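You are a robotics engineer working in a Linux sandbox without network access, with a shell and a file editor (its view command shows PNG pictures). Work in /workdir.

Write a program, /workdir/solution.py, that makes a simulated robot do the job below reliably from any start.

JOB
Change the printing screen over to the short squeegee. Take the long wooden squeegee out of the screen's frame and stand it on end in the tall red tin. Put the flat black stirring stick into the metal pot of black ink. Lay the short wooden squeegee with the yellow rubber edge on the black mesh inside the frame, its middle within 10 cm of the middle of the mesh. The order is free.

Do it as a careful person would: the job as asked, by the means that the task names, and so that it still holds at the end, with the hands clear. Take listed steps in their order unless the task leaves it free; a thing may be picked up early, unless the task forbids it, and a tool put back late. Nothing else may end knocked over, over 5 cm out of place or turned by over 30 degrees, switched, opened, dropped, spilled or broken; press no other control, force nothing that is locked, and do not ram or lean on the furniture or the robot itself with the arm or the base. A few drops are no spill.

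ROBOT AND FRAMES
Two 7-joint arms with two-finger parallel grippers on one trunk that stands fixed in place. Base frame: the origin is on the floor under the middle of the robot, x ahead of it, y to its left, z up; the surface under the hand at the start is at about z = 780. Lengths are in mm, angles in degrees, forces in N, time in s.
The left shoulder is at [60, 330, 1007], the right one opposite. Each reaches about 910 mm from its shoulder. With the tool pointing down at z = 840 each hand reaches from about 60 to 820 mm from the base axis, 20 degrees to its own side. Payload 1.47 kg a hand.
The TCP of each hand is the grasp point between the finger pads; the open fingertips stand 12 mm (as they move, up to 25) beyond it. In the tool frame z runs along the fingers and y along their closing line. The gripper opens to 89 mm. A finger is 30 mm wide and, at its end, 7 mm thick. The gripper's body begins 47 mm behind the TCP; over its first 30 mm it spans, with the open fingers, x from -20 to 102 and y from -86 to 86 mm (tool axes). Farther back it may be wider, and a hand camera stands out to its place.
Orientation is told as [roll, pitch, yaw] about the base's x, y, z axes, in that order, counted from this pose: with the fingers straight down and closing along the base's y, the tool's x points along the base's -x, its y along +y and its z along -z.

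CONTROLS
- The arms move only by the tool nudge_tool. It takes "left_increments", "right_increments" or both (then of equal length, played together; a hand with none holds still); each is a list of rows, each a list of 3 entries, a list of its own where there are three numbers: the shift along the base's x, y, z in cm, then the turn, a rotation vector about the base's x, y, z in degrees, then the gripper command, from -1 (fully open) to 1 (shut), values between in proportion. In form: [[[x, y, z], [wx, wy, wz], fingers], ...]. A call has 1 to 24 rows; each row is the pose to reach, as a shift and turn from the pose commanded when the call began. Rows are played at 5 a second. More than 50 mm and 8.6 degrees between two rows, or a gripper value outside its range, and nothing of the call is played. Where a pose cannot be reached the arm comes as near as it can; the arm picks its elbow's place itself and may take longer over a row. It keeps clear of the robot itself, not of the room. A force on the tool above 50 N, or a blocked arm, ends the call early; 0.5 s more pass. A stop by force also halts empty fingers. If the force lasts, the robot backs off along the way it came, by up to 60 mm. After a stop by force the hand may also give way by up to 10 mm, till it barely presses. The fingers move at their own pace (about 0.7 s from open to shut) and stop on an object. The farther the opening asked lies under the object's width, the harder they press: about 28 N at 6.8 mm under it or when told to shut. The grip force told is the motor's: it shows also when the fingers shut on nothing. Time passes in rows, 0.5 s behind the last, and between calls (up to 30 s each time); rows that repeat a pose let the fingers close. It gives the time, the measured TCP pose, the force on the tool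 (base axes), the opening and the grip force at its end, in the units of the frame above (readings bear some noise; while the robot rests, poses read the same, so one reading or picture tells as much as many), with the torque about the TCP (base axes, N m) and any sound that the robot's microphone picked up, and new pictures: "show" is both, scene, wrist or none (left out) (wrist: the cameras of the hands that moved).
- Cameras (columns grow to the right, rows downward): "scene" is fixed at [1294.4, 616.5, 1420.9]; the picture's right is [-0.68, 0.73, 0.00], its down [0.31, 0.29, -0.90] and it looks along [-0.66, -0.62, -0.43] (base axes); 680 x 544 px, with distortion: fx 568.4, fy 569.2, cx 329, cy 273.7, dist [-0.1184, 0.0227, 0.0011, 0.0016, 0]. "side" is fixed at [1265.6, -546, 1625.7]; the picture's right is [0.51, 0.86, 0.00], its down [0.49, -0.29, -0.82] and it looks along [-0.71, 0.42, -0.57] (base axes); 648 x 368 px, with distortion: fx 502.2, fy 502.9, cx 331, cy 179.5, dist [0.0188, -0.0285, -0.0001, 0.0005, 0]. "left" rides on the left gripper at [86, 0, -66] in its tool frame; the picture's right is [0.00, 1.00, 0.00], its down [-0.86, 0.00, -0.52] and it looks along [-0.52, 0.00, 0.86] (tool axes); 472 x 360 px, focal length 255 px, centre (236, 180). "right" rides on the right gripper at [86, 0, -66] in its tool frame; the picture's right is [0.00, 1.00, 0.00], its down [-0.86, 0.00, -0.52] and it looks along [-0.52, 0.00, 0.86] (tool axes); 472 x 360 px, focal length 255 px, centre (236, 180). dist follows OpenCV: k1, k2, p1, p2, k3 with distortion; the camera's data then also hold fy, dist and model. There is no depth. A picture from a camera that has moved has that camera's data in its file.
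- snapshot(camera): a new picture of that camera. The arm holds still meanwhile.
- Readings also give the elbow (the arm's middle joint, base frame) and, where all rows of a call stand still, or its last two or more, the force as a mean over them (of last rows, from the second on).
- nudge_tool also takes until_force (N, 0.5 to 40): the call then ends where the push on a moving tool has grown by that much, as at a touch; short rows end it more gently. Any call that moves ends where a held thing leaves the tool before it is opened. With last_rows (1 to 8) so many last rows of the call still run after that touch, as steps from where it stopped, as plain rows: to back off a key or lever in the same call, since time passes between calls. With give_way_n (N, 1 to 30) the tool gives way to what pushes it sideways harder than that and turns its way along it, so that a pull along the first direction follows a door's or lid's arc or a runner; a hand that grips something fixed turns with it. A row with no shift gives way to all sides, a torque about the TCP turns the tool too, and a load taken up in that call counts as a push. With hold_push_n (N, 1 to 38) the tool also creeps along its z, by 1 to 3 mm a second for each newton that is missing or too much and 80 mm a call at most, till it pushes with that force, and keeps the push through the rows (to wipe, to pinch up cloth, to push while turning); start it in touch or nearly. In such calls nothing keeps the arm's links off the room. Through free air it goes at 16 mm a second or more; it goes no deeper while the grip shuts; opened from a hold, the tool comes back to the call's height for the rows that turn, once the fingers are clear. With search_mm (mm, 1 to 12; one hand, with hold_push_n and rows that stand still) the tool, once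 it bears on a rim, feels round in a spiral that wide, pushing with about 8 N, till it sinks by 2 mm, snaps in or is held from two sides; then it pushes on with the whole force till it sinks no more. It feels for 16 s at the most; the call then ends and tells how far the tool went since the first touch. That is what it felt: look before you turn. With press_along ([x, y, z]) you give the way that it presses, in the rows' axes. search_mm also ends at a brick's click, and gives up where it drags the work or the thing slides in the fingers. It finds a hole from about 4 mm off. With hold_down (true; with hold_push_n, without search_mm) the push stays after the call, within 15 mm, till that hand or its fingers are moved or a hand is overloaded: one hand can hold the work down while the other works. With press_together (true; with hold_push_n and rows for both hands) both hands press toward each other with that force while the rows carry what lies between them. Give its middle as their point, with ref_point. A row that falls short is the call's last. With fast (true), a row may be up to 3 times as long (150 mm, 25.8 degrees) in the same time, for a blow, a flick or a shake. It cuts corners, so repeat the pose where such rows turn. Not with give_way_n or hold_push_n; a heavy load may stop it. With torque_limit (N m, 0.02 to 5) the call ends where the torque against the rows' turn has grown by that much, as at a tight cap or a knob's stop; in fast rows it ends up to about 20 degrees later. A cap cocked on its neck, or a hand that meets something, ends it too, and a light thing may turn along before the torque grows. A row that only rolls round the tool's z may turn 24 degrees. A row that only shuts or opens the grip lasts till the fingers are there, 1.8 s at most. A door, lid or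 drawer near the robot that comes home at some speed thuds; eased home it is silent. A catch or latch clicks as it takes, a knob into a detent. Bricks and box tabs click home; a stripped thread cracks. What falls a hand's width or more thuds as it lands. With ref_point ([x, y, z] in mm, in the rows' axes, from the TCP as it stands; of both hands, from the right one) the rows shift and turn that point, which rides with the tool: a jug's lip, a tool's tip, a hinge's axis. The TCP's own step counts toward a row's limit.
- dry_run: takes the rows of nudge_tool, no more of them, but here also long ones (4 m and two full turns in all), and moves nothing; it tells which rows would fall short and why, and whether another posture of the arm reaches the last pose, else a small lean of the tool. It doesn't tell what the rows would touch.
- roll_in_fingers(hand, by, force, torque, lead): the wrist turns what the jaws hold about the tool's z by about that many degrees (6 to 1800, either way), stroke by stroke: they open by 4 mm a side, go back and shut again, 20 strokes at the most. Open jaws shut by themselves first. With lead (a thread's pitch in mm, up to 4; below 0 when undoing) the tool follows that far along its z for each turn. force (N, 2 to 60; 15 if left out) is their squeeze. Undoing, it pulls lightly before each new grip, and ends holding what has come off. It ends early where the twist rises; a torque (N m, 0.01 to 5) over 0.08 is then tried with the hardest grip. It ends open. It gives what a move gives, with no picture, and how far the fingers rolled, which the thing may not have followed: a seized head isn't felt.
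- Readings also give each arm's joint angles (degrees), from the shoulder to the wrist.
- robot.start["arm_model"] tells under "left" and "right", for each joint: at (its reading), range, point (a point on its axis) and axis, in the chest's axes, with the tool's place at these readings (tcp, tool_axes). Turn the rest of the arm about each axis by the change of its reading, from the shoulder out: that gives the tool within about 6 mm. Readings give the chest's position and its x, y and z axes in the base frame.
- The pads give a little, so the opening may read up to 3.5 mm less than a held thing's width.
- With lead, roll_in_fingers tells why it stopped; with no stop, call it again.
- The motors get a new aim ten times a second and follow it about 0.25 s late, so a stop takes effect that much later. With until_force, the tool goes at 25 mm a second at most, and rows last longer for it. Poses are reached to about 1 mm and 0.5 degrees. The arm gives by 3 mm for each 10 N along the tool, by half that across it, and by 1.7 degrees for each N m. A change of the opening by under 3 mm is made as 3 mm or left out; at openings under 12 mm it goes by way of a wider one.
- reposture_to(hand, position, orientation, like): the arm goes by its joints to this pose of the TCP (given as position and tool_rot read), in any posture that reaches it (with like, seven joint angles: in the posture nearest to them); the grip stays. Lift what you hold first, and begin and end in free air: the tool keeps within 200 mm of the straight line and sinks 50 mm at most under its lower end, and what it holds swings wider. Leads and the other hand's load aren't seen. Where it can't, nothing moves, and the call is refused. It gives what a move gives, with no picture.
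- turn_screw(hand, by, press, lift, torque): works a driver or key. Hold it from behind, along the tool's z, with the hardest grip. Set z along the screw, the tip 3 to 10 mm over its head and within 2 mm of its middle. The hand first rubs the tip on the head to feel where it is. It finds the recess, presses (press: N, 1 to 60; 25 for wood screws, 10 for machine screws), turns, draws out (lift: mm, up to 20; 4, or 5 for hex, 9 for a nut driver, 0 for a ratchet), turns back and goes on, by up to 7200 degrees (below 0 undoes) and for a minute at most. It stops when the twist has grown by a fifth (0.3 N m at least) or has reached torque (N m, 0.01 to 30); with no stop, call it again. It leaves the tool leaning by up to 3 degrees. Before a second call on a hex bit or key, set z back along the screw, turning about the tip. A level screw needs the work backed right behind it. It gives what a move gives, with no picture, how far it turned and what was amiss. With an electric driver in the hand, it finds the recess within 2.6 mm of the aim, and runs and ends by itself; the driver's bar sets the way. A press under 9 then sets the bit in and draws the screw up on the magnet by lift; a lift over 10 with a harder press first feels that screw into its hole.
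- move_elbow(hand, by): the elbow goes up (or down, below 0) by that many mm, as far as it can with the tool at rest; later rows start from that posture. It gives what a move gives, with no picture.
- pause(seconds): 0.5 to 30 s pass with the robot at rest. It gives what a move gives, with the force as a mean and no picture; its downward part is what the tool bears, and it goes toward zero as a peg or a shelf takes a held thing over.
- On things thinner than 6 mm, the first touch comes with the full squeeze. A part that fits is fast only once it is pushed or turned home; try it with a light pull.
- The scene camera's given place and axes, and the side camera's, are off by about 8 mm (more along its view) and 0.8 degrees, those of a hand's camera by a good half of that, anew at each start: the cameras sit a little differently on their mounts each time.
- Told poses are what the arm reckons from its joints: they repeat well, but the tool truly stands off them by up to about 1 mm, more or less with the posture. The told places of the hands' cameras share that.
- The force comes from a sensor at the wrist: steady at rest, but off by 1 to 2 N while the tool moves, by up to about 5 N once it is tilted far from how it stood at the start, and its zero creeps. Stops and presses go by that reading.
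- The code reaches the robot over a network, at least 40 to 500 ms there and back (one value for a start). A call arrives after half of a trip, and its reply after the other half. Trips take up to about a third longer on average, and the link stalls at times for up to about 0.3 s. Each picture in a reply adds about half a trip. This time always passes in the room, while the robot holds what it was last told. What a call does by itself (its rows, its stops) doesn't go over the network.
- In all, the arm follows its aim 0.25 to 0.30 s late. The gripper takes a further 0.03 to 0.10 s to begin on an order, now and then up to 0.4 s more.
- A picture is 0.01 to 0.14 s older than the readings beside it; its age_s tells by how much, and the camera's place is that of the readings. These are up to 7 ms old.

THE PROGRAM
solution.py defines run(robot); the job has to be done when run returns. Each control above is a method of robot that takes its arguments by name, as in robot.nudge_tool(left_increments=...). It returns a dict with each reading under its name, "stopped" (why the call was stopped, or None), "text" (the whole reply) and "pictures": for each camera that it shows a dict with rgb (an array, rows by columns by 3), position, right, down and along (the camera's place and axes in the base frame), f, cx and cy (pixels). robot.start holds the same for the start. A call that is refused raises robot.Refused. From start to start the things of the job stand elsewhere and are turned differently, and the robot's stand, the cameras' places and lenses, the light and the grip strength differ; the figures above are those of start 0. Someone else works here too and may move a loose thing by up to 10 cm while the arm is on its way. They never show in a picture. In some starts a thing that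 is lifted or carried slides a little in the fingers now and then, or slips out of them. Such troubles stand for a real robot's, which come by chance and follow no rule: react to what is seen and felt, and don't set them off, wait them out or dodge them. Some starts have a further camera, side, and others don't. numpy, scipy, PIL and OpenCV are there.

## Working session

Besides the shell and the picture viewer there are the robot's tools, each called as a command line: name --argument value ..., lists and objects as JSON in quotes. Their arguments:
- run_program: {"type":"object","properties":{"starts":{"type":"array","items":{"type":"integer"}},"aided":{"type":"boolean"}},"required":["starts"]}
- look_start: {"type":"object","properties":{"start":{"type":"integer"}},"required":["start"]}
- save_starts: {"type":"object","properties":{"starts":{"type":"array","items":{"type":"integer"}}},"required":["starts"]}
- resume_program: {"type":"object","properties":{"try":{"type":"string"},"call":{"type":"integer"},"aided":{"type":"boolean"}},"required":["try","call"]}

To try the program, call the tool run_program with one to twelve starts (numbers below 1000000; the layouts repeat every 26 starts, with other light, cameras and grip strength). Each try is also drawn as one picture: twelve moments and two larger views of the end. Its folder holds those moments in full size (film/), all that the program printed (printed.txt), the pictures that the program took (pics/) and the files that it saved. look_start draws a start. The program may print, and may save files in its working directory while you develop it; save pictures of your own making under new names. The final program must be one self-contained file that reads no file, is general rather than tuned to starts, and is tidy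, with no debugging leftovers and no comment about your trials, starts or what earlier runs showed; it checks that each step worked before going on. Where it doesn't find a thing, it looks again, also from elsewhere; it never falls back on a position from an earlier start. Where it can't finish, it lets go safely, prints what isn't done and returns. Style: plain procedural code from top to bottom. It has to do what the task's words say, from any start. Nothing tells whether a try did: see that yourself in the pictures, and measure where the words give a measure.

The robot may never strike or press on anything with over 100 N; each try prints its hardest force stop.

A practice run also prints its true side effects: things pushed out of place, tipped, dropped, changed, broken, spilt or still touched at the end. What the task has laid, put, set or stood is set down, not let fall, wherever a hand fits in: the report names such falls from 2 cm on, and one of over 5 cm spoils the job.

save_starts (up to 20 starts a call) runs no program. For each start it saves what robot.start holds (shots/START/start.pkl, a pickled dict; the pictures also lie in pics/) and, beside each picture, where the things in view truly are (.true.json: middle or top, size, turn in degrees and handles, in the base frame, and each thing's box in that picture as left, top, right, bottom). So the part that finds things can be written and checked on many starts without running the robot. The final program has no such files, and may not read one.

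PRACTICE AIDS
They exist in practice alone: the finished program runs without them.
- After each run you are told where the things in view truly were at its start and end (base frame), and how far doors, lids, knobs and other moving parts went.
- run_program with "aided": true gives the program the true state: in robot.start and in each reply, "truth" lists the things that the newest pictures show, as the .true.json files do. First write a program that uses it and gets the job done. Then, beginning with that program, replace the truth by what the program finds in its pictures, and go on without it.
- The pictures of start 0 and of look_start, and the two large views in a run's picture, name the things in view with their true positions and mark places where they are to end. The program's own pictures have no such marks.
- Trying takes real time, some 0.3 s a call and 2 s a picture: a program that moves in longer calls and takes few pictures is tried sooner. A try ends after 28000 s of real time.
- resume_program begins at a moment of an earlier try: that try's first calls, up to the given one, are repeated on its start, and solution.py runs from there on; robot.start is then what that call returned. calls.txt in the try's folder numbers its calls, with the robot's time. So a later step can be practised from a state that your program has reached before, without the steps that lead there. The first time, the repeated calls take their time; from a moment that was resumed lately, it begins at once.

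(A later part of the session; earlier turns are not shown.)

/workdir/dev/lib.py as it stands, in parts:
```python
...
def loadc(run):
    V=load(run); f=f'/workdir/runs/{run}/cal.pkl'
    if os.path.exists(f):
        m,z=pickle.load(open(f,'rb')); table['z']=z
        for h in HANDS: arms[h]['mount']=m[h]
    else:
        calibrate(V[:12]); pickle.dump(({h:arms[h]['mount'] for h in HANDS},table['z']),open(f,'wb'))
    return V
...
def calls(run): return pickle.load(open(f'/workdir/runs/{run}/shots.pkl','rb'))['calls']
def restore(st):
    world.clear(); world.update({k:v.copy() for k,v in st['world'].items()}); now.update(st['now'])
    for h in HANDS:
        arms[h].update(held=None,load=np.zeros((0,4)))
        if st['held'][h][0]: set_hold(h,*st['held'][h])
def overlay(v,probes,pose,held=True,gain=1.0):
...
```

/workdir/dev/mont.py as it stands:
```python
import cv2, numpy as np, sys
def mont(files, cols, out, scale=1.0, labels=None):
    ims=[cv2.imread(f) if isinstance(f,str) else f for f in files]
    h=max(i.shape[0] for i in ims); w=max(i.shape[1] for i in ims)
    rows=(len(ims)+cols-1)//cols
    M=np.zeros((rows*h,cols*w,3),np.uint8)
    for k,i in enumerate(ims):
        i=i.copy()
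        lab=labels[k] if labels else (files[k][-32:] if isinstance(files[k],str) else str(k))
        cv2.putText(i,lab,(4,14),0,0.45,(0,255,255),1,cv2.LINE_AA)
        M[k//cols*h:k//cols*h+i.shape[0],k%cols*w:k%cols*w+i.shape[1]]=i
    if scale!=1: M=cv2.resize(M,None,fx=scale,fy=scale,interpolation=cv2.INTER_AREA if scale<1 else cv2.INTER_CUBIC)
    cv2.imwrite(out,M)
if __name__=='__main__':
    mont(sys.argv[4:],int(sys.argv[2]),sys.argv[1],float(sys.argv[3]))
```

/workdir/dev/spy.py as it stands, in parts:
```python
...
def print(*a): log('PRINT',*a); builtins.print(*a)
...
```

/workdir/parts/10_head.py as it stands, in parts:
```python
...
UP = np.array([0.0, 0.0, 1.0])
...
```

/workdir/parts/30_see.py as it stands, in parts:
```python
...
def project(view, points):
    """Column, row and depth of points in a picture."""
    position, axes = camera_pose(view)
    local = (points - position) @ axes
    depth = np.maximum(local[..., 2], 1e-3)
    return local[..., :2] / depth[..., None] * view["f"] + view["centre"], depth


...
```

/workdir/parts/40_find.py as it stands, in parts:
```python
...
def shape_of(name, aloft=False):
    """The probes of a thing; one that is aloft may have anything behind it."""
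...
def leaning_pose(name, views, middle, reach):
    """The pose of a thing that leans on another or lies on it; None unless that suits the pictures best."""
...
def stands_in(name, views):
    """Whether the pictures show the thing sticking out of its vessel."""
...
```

View /workdir/dev/o.png

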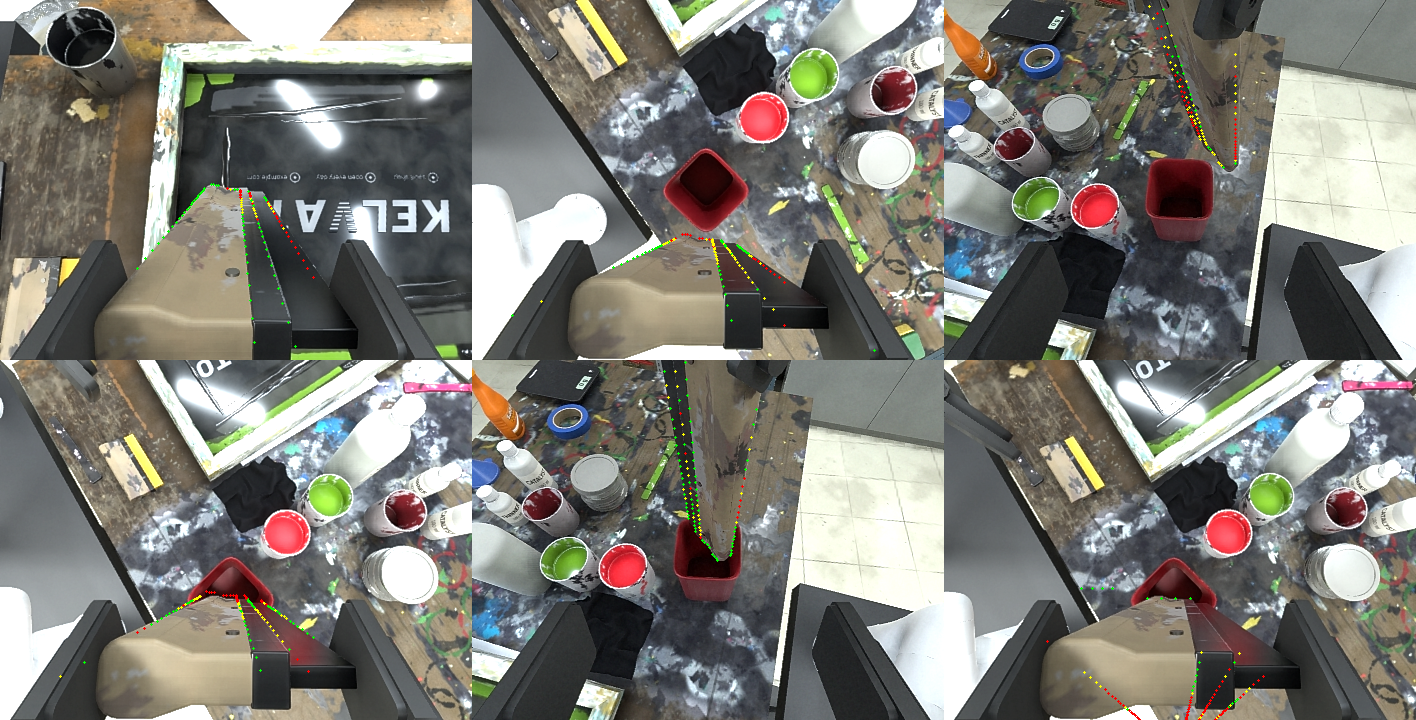

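```bash
cd /workdir && cat > dev/t_sv.py <<'E'
exec(open('/workdir/dev/lib.py').read())
_rs=rate_standing; RS=[]
def rate_standing(*a):
    r=_rs(*a)
    if a[-1]==2: RS.append((r,a[3],a[0]))
    return r
ims=[]
def crop(v,P,im):
    px,_=project(v,P); c=np.clip(px.astype(int),[110,110],[472-110,360-110]); return cv2.resize(im[c[1]-110:c[1]+110,c[0]-110:c[0]+110],None,fx=1.5,fy=1.5)
for a in sys.argv[1:]:
    r,i0=a.split(':'); V=loadc(r)
    for kind,who,idx,arg,st in calls(r):
        if kind not in('stands','askew') or not idx or str(idx[0]) not in i0.split(','): continue
        restore(st); vs=[V[i] for i in idx]
        if kind=='stands':
            RS.clear(); stands_in(who,vs); rt,pose,probes=max(RS,key=lambda x:x[0])
        else:
            pose=leaning_pose(who,vs,*arg); probes=shape_of(who); rt=0
        print(idx,rt,pose[0]-st['T'][who]['centre'])
        for v in vs: ims.append(crop(v,pose[0]+(60*UP if kind=='stands' else 0),overlay(v,probes,pose,False,1.2)))
while len(ims)%4: ims.append(ims[0]*0)
cv2.imwrite('/workdir/dev/o.png',np.vstack([np.hstack(ims[k:k+4]) for k in range(0,len(ims),4)]))
E
python3 dev/t_sv.py 015_start32:39,68,92 015_start24:38,54,60
```

```text
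[39, 40] 0.2814067495483062 [0.9 4.7 0.7]
[68, 69] 0.31939100818278415 [-0.9  5.1  3.6]
[92, 93] 0.34931043496410363 [-1.8  4.9  3.5]
[38, 39] 0 [ -47.2 -211.8    3.7]
[54, 55] 0 [  59.9 -299.2   -6.1]
[60, 61] 0 [ -62.4 -244.6   -9.6]
```

View /workdir/dev/o.png

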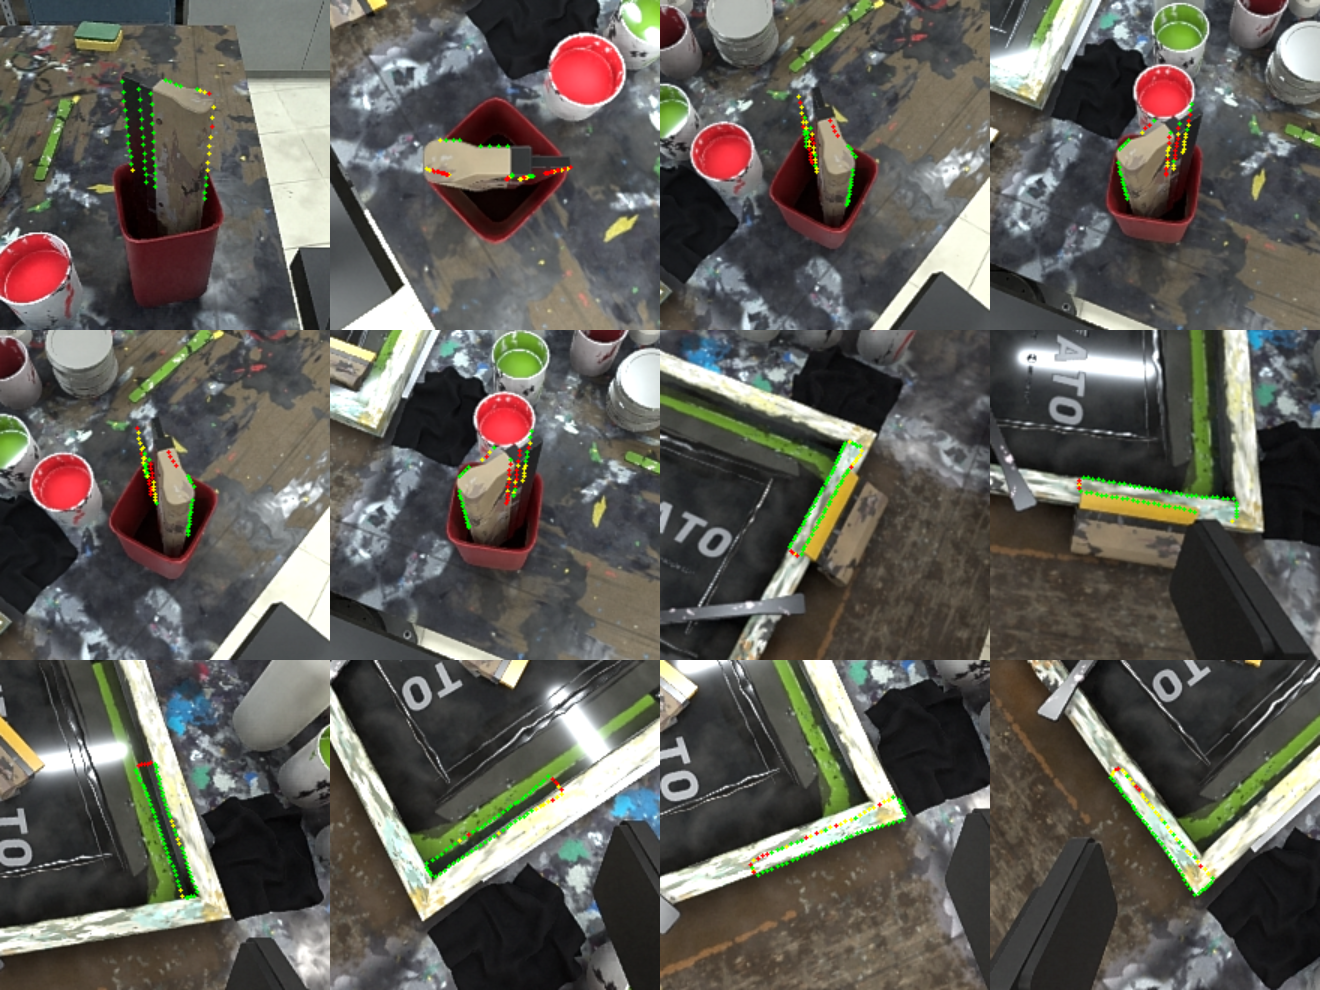

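```bash
cd /workdir && wc -l parts/*.py && cat parts/10_head.py parts/20_arm.py
```

```text
  119 parts/10_head.py
  303 parts/20_arm.py
  119 parts/30_see.py
  265 parts/40_find.py
   86 parts/50_look.py
  329 parts/60_jobs.py
  112 parts/70_run.py
 1333 total
"""Change a printing screen over to the short squeegee.

Lengths are in mm and angles in degrees, in the robot's base frame.  The hand cameras are
calibrated on the table, the things are found by fitting their known shapes to the pictures,
and every move is checked against a coarse model of the arms and of what stands on the table.
"""
from collections import Counter
from itertools import product

import cv2
import numpy as np
from scipy.optimize import least_squares
from scipy.spatial.transform import Rotation

HANDS = ("left", "right")
UP = np.array([0.0, 0.0, 1.0])
FINGERS_DOWN = np.diag([-1.0, 1.0, -1.0])
WIDE_OPEN = 89.0
CAMERA_PLACE, CAMERA_TILT = np.array([86.0, 0.0, -66.0]), 31.0

# First looks of the left hand (the right one mirrors them): x, y, heading, slant, distance.
SURVEY = [(420, 400, 0, 5, 470), (400, 300, 70, -15, 490), (380, 150, -30, -25, 520), (420, 50, -90, 10, 450),
          (450, 0, -10, 5, 460), (760, 0, -25, 22, 560)]
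WORK_PLACE = ((600, -50), (430, 620))    # its middle, and how far it reaches along x and y
MOST_TRIES = 8

TITLE = {"long": "long squeegee", "short": "short squeegee", "stick": "stirring stick",
         "tin": "red tin", "pot": "ink pot", "frame": "screen"}
TARGET = {"long": "tin", "short": "frame", "stick": "pot"}
FARTHEST = {"tin": 700, "frame": 950, "pot": 750}    # from the shoulder of a hand that is to bring something there

# Sizes of the things.
LENGTH = {"long": 295.0, "short": 150.0, "stick": 200.0}
WIDTH = {"long": 82.0, "short": 82.0, "stick": 21.0}
THICKNESS = {"long": 24.0, "short": 24.0, "stick": 7.0}
TIN_SIDE, TIN_CORNER, TIN_HEIGHT = 102.0, 17.0, 170.0
POT_RADIUS, POT_HEIGHT = 47.0, 85.0
RIM_HEIGHT = {"tin": TIN_HEIGHT, "pot": POT_HEIGHT}
FRAME_LENGTH, FRAME_WIDTH, FRAME_BAR, FRAME_HEIGHT = 588.0, 520.0, 35.0, 37.0
MESH_HEIGHT = 6.0
CLUTTER_HEIGHT = 260.0

now = {}              # the newest readings
arms = {}             # for each hand: its joints, its commanded pose and opening, what it holds
world = {}            # for each thing that has been found: x, y, heading
table = {"z": 780.0}  # the height of its top
tried = Counter()     # how often each way of grasping, putting in or searching has been tried


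class Setback(Exception):
    """A step did not work out; the job is to be looked at and taken up again."""


# ---------------------------------------------------------------- geometry

def heading(angle):
    """Level unit vector(s) at this angle."""
    a = np.radians(angle)
    return np.stack([np.cos(a), np.sin(a), np.zeros_like(a)], -1)


def turn(axis, angle):
    return Rotation.from_rotvec(np.radians(angle) * np.asarray(axis, float)).as_matrix()


def pose_in(frame, pose):
    """A pose (place, axes) as seen from another."""
    return (pose[0] - frame[0]) @ frame[1], frame[1].T @ pose[1]


def pose_from(frame, pose):
    return frame[0] + frame[1] @ pose[0], frame[1] @ pose[1]


def raised(pose, by):
    return pose[0] + by * UP, pose[1]


def tool_axes(angle, lean):
    """Fingers down, the camera on the side of this heading, the tips leaning toward it."""
    u, a = heading(angle), np.radians(lean)
    z = u * np.sin(a) - UP * np.cos(a)
    x = u * np.cos(a) + UP * np.sin(a)
    return np.column_stack([x, np.cross(z, x), z])


def tip_reach(opening):
    """How far the fingertips stand beyond the TCP at this opening."""
    return np.sqrt(56.0 ** 2 - ((opening - 17.0) / 2) ** 2) - 31.0


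def place_of(name, height=0.0):
    return np.array([world[name][0], world[name][1], table["z"] + height])


def away_from_robot():
    """The frame's long direction, from its near bar to its hinges."""
    u = heading(world["frame"][2])
    return u * np.sign(u @ place_of("frame"))


def in_frame(point):
    """Whether a point lies over the mesh."""
    d = np.asarray(point)[:2] - world["frame"][:2]
    along, across = d @ heading(world["frame"][2])[:2], d @ heading(world["frame"][2] + 90)[:2]
    return abs(along) < FRAME_LENGTH / 2 - FRAME_BAR and abs(across) < FRAME_WIDTH / 2 - FRAME_BAR


def on_bare_ground(points):
    """Which points lie in the frame or on the free strip of table in front of it."""
    offsets = points - place_of("frame")
    along, across = offsets @ away_from_robot(), abs(offsets @ np.cross(UP, away_from_robot()))
    in_front = (along < -FRAME_LENGTH / 2) & (along > -FRAME_LENGTH / 2 - 240) & (across < FRAME_WIDTH / 2 + 70)
    return in_front | (abs(along) < FRAME_LENGTH / 2) & (across < FRAME_WIDTH / 2)


def floor_under(point):
    return table["z"] + (MESH_HEIGHT if "frame" in world and in_frame(point) else 0.0)


# ---------------------------------------------------------------- arm model

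def read_arm_models(start):
    axes, origin = np.array(start["chest axes"], float).T, np.array(start["chest position"], float)
    for hand in HANDS:
        model = start["arm_model"][hand]
        joint_axes = np.array(model["axis"]) @ axes.T
        arms[hand] = {
            "at": np.array(model["at"]),
            "low": np.array(model["range"])[:, 0],
            "high": np.array(model["range"])[:, 1],
            "points": np.array(model["point"]) @ axes.T + origin,
            "axes": joint_axes / np.linalg.norm(joint_axes, axis=1, keepdims=True),
            "tcp": axes @ model["tcp"] + origin,
            "tool": Rotation.from_matrix(axes @ np.array(model["tool_axes"]).T).as_matrix(),
            "opening": WIDE_OPEN,
            "held": None,
            "load": np.zeros((0, 4)),
            "planned": [],
            "aim": measured_pose(hand),
            "mount": np.zeros(6),
        }


def forward(hand, q):
    """For rows of joint angles: the joints' and the TCP's places, the tool's axes, the joints' axes."""
    arm, q = arms[hand], np.atleast_2d(q)
    rot, shift = np.tile(np.eye(3), (len(q), 1, 1)), np.zeros((len(q), 3))
    points, axes = np.zeros((len(q), 8, 3)), np.zeros((len(q), 7, 3))
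    for j in range(7):
        points[:, j], axes[:, j] = rot @ arm["points"][j] + shift, rot @ arm["axes"][j]
        a = np.radians(q[:, j] - arm["at"][j])[:, None, None]
        k = np.cross(np.eye(3), arm["axes"][j])
        rot = rot @ (np.eye(3) + np.sin(a) * k + (1 - np.cos(a)) * (k @ k))
        shift = points[:, j] - rot @ arm["points"][j]
    points[:, 7] = rot @ arm["tcp"] + shift
    return points, rot @ arm["tool"], axes


def inverse(hand, position, axes, q, rounds):
    """Joint angles for rows of poses, from these seeds on, with the elbow kept up."""
    arm, q = arms[hand], np.array(q, float)
    for k in range(rounds):
        points, tool, joint_axes = forward(hand, q)
        error = np.hstack([(position - points[:, 7]) / 300,
                           Rotation.from_matrix(axes @ tool.transpose(0, 2, 1)).as_rotvec()])
        jac_t = np.concatenate([np.cross(joint_axes, points[:, 7:] - points[:, :7]) / 300, joint_axes], 2)
        jac = jac_t.transpose(0, 2, 1)
        pull = np.maximum(arm["low"] + 15 - q, 0) - np.maximum(q - arm["high"] + 15, 0)
        pull[:, 2] -= 0.6 * q[:, 2]
        pull = np.radians(pull)[..., None] * (0.5 if k < rounds - 5 else 0.0)
        step = jac_t @ np.linalg.solve(jac @ jac_t + 1e-3 * np.eye(6), error[..., None] - jac @ pull) + pull
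        step = np.degrees(step[..., 0])
        step /= np.maximum(1, abs(step).max(1, keepdims=True) / 20)
        q = np.clip(q + step, arm["low"] + 3, arm["high"] - 3)
    return q, np.linalg.norm(error, axis=1) < 0.004


def hand_spheres(opening):
    """The gripper as spheres (x, y, z, radius) in the tool frame; the first 24 are the fingers' ends."""
    tip, half = tip_reach(opening), opening / 2
    spheres = [(x, s * (half + 4.5), tip - back, 5.5)
               for s in (-1, 1) for x in (-10, 0, 10) for back in (5, 15, 25, 35)]
    spheres += [(0, s * (half + out), tip - back, 12) for s in (-1, 1) for out, back in ((9, 49), (18, 63), (27, 77))]
    spheres += [(x, y, -61, 14) for x in (-12, 12) for y in (-36, -12, 12, 36)]
    spheres += [(0, y, z, 34) for y in (-18, 18) for z in (-88, -120)]
    spheres += [(-42, 0, -100, 25), (88, 0, -72, 23), (58, 0, -102, 12), (0, 0, -160, 48), (0, 0, -205, 44),
                (0, 0, -247, 46)]
    return np.array(spheres, float)


def arm_spheres(hand, q, opening, load):
    """Centres and radii of the upper arm (3), the forearm (6), the hand and its load, for rows of joint angles."""
    points, tool, axes = forward(hand, q)
    shoulder, upper, elbow, wrist, tcp = (points[:, j] for j in (1, 2, 3, 5, 7))
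    forearm = axes[:, 4] * np.sign(np.sum(axes[:, 4] * (wrist - elbow), 1, keepdims=True))
    links = [(shoulder + upper) / 2, upper, elbow] + [wrist - forearm * s for s in (330, 265, 200, 135, 70, 0)]
    own = np.vstack([hand_spheres(opening), load])
    centres = np.concatenate([np.stack(links, 1), tcp[:, None] + own[:, :3] @ tool.transpose(0, 2, 1)], 1)
    return centres, np.concatenate([[75, 75, 75, 62, 55, 55, 58, 68, 68], own[:, 3]])


def block_distance(points, blocks):
    """Distance from points to the nearest upright block (x, y, heading, half length, half width, rounding, top)."""
    nearest = np.full(points.shape[:-1], 1e3)
    for x, y, angle, half_u, half_v, rounding, top in blocks:
        u = heading(angle)
        dx, dy = points[..., 0] - x, points[..., 1] - y
        a, b = abs(dx * u[0] + dy * u[1]) - half_u + rounding, abs(dy * u[0] - dx * u[1]) - half_v + rounding
        side = np.hypot(np.maximum(a, 0), np.maximum(b, 0)) + np.minimum(np.maximum(a, b), 0) - rounding
        over = points[..., 2] - top
        gap = np.hypot(np.maximum(side, 0), np.maximum(over, 0)) + np.minimum(np.maximum(side, over), 0)
        nearest = np.minimum(nearest, gap)
    return nearest


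def obstacles(but=()):
    """What is known to stand on the table, as upright blocks."""
    z, blocks = table["z"], []
    if "frame" not in world:
        return [(700, 0, 0, 500, 1200, 0, z + CLUTTER_HEIGHT)]
    for name, (x, y, angle) in world.items():
        if name in but:
            continue
        if name == "frame":
            for a, out, half in ((0, FRAME_LENGTH, FRAME_WIDTH), (90, FRAME_WIDTH, FRAME_LENGTH)):
                for side in (-1, 1):
                    bar = place_of(name) + side * heading(angle + a) * (out - FRAME_BAR) / 2
                    blocks.append((bar[0], bar[1], angle + a, FRAME_BAR / 2, half / 2, 0, z + FRAME_HEIGHT))
        elif name == "tin":
            blocks.append((x, y, angle, TIN_SIDE / 2 + 4, TIN_SIDE / 2 + 4, TIN_CORNER, z + TIN_HEIGHT + 4))
        elif name == "pot":
            blocks.append((x, y, 0, POT_RADIUS + 3, POT_RADIUS + 3, POT_RADIUS + 3, z + POT_HEIGHT + 3))
        elif name == "long in tin":
            blocks.append((x, y, 0, 70, 70, 70, z + LENGTH["long"] + 15))
        elif name == "stick in pot":
            blocks.append((x, y, 0, 110, 110, 110, z + LENGTH["stick"] + 10))
        else:
            top = floor_under((x, y)) + THICKNESS[name] + 2
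            blocks.append((x, y, angle, LENGTH[name] / 2, WIDTH[name] / 2 + 3, 0, top))
    return blocks


def clutter():
    """The table beside and behind the frame, where tall things may stand."""
    if "frame" not in world:
        return []
    angle, top = world["frame"][2], table["z"] + CLUTTER_HEIGHT
    middle, u, v = place_of("frame"), away_from_robot(), heading(angle + 90)
    beside = [middle + 230 * u + side * (FRAME_WIDTH / 2 + 590) * v for side in (-1, 1)]
    behind = middle + (FRAME_LENGTH / 2 + 470) * u
    return [(p[0], p[1], angle, 500, 500, 0, top) for p in beside + [behind]]


def clearance(hand, q, opening, load, but=()):
    """For rows of joint angles: the least gap to anything known, and the least gap to the clutter."""
    other = HANDS[hand == "left"]
    centres, radii = arm_spheres(hand, q, opening, load)
    trunk = [(*arms[h]["points"][0][:2], 0, r, r, r, arms[h]["points"][0][2] + r) for h, r in ((hand, 75), (other, 105))]
    mast = [(-90, 0, 0, 60, 60, 60, 2000)]
    gap = block_distance(centres, obstacles(but) + mast)
    gap[:, 3:] = np.minimum(gap[:, 3:], block_distance(centres[:, 3:], trunk))
    rigid = np.ones(len(radii), bool)
    rigid[9:33] = False
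    rigid[len(radii) - len(load):] = False
    gap[:, rigid] = np.minimum(gap[:, rigid], centres[:, rigid, 2] - table["z"] - MESH_HEIGHT)
    for j in range(2):
        gap[:, 8:] = np.minimum(gap[:, 8:], np.linalg.norm(centres[:, 8:] - centres[:, j:j + 1], axis=2) - radii[j])
    far_centres, far_radii = arm_spheres(other, [joint_angles(other), *arms[other]["planned"]],
                                         arms[other]["opening"], arms[other]["load"])
    big = far_radii > 15
    for centre, radius in zip(far_centres[:, big].reshape(-1, 3), np.tile(far_radii[big], len(far_centres))):
        gap = np.minimum(gap, np.linalg.norm(centres - centre, axis=2) - radius - 45)
    return (gap - radii).min(1), (block_distance(centres, clutter()) - radii).min(1)


def strain(q):
    """How near rows of joint angles are to a limit or to a posture that the arm follows badly."""
    low = np.array([-135, -85, -35, 35, -110, 22, -135])
    high = np.array([135, 85, 35, 163, 110, 150, 135])
    return (np.maximum(low - q, 0) + np.maximum(q - high, 0)).sum(-1) + 0.03 * abs(q[..., 4]) + 0.03 * abs(q[..., 6])


def rate_routes(hand, routes, opening, load=np.zeros((0, 4)), but=()):
    """For routes (lists of equally many poses): the joint angles along each, and a cost (inf if it can't be done)."""
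    positions = np.array([[p for p, _ in route] for route in routes])
    axes = np.array([[a for _, a in route] for route in routes])
    arm, count, steps = arms[hand], len(routes), len(routes[0])
    reach = positions[:, 0] - 200 * axes[:, 0, :, 2] - arm["points"][0]
    seeds = np.tile([0.0, 0, 0, 100, 0, 80, 0], (2, count, 1))
    seeds[:, :, 0] = np.degrees(np.arctan2(reach[:, 1], reach[:, 0])) * np.sign(arm["axes"][0][2])
    seeds[:, :, 6] = [[-80], [80]]
    q, cost, path = seeds.reshape(-1, 7), np.zeros(2 * count), []
    for k in range(steps):
        q, reached = inverse(hand, np.tile(positions[:, k], (2, 1)), np.tile(axes[:, k], (2, 1, 1)), q, 20 if k else 45)
        gap, gap_to_clutter = clearance(hand, q, opening, load, but)
        here = strain(q) + 2 * np.maximum(15 - gap, 0) + 0.3 * np.maximum(-gap_to_clutter, 0)
        if k:
            here += np.maximum(abs(q - path[-1]).max(1) - 45, 0)
        cost = np.maximum(cost, np.where(reached & (gap > 0), here, np.inf))
        path.append(q)
    path, cost = np.stack(path, 1).reshape(2, count, steps, 7), cost.reshape(2, count)
    return path[cost.argmin(0), np.arange(count)], cost.min(0)


# ---------------------------------------------------------------- moving

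def note(reply):
    now.update({key: value for key, value in reply.items() if key.startswith(HANDS)})
    return reply


def measured_pose(hand):
    axes = Rotation.from_euler("xyz", now[hand + "_tool_rot"], degrees=True).as_matrix() @ FINGERS_DOWN
    return np.array(now[hand + "_position"], float), axes


def joint_angles(hand):
    return np.array(now[hand + "_joint angles"], float)


def nudge(robot, hand, poses, **options):
    """Play these poses as rows; tells whether the call was stopped."""
    arm = arms[hand]
    position, axes = arm["aim"]
    fingers = 1.0 if arm["held"] else float(np.clip(1 - 2 * arm["opening"] / WIDE_OPEN, -1, 1))
    rows = [[((p - position) / 10).tolist(), Rotation.from_matrix(a @ axes.T).as_rotvec(degrees=True).tolist(), fingers]
            for p, a in poses]
    reply = note(robot.nudge_tool(**{hand + "_increments": rows}, **options))
    stopped = bool(reply["stopped"]) or np.linalg.norm(measured_pose(hand)[0] - poses[-1][0]) > 6
    arm["aim"] = measured_pose(hand) if stopped else poses[-1]
    return stopped


def glide(robot, hand, poses, step=25.0, **options):
    """Go along straight lines through these poses; tells whether something stopped the hand."""
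    rows, (position, axes) = [], arms[hand]["aim"]
    for goal, goal_axes in poses:
        spin = Rotation.from_matrix(goal_axes @ axes.T).as_rotvec()
        count = int(max(np.linalg.norm(goal - position) / step, np.degrees(np.linalg.norm(spin)) / 4)) + 1
        rows += [(position + (goal - position) * t, Rotation.from_rotvec(spin * t).as_matrix() @ axes)
                 for t in np.arange(1, count + 1) / count]
        position, axes = goal, goal_axes
    return any(nudge(robot, hand, rows[k:k + 24], **options) for k in range(0, len(rows), 24))


def shift(robot, hand, by, step=25.0, **options):
    position, axes = arms[hand]["aim"]
    return glide(robot, hand, [(position + by, axes)], step, **options)


def set_fingers(robot, hand, opening):
    arms[hand].update(opening=opening, held=None, load=np.zeros((0, 4)))
    nudge(robot, hand, [arms[hand]["aim"]] * 4)


def joint_path(hand, goal):
    """Postures to go through by straight joint moves, so that the arm keeps clear and its load upright."""
    arm, start = arms[hand], joint_angles(hand)
    direct, t = (start + goal) / 2, np.linspace(0, 1, 11)[:, None]
    via, chance = direct, np.random.default_rng(0)
    for count, spread in ((0, 0), (120, 1.2), (70, 0.5), (70, 0.25)):
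        steps = chance.normal(size=(count, 7)) * [25, 25, 8, 25, 25, 30, 30] * np.linspace(0.2, 1, count)[:, None]
        vias = np.clip(via + np.vstack([np.zeros(7), steps * spread]), arm["low"] + 5, arm["high"] - 5)
        q = np.concatenate([start + t * (vias[:, None] - start), vias[:, None] + t * (goal - vias[:, None])], 1)
        points, tool, _ = forward(hand, q.reshape(-1, 7))
        gaps = (*clearance(hand, q.reshape(-1, 7), arm["opening"], arm["load"]), points[:, 7, 2])
        gap, gap_to_clutter, height = (g.reshape(len(vias), -1) for g in gaps)
        wanted = [min(*g[0, [0, -1]], most) for g, most in ((gap, 35), (gap_to_clutter, 15), (height, 1e4))]
        lack = (np.maximum(wanted[0] - gap.min(1), 0) + 0.4 * np.maximum(wanted[1] - gap_to_clutter.min(1), 0)
                + 0.2 * np.maximum(wanted[2] - 15 - height.min(1), 0))
        if len(arm["load"]):
            up = tool[:, 2].reshape(len(vias), -1, 3)
            even = np.linspace(up[0, 0], up[0, -1], up.shape[1])
            lack += 30 * np.maximum(np.linalg.norm(up - even, axis=2).max(1) - 0.25, 0)
            lack += 0.05 * np.maximum(height.max(1) - height[0, [0, -1]].max() - 30, 0)
        best = np.argmin(lack + 0.03 * np.linalg.norm(vias - direct, axis=1))
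        via = vias[best]
        if count == 0 and lack[best] < 3:
            return [goal]
    if gap[best].min() < min(wanted[0] - 3, 0):
        raise Setback("no clear way for the %s arm" % hand)
    return [via, goal]


def travel(robot, hand, goal):
    """Bring the arm into this posture through free air."""
    if abs(goal - joint_angles(hand)).max() < 1:
        return
    for corner in joint_path(hand, goal):
        start = joint_angles(hand)
        hops = int((abs(corner - start) / [45, 35, 45, 45, 60, 50, 90]).max()) + 1
        for k in range(1, hops + 1):
            q = start + (corner - start) * k / hops
            points, tool, _ = forward(hand, q)
            angles = Rotation.from_matrix(tool[0] @ FINGERS_DOWN).as_euler("xyz", degrees=True)
            try:
                reply = note(robot.reposture_to(hand=hand, position=points[0, 7].tolist(),
                                                orientation=angles.tolist(), like=q.tolist()))
            except robot.Refused:
                raise Setback("the %s arm refused a move" % hand)
            if reply["stopped"]:
                arms[hand]["aim"] = measured_pose(hand)
                raise Setback("the %s arm was stopped on its way" % hand)
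            arms[hand]["aim"] = points[0, 7], tool[0]


def go_to_best(robot, hand, poses, extra_cost=0.0, but=()):
    """Travel to the easiest of these poses."""
    path, cost = rate_routes(hand, [[pose] for pose in poses], arms[hand]["opening"], arms[hand]["load"], but)
    cost = cost + extra_cost + 0.03 * abs(path[:, 0] - joint_angles(hand)).sum(1)
    if not np.isfinite(cost.min()):
        raise Setback("the %s hand can't get there" % hand)
    travel(robot, hand, path[cost.argmin(), 0])


def park(robot, hand):
    """Put the hand high up at its own side."""
    side = np.sign(arms[hand]["points"][0][1])
    goal = (np.array([220.0, side * 620, table["z"] + 480]), tool_axes(side * 60, 10))
    go_to_best(robot, hand, [goal])
```

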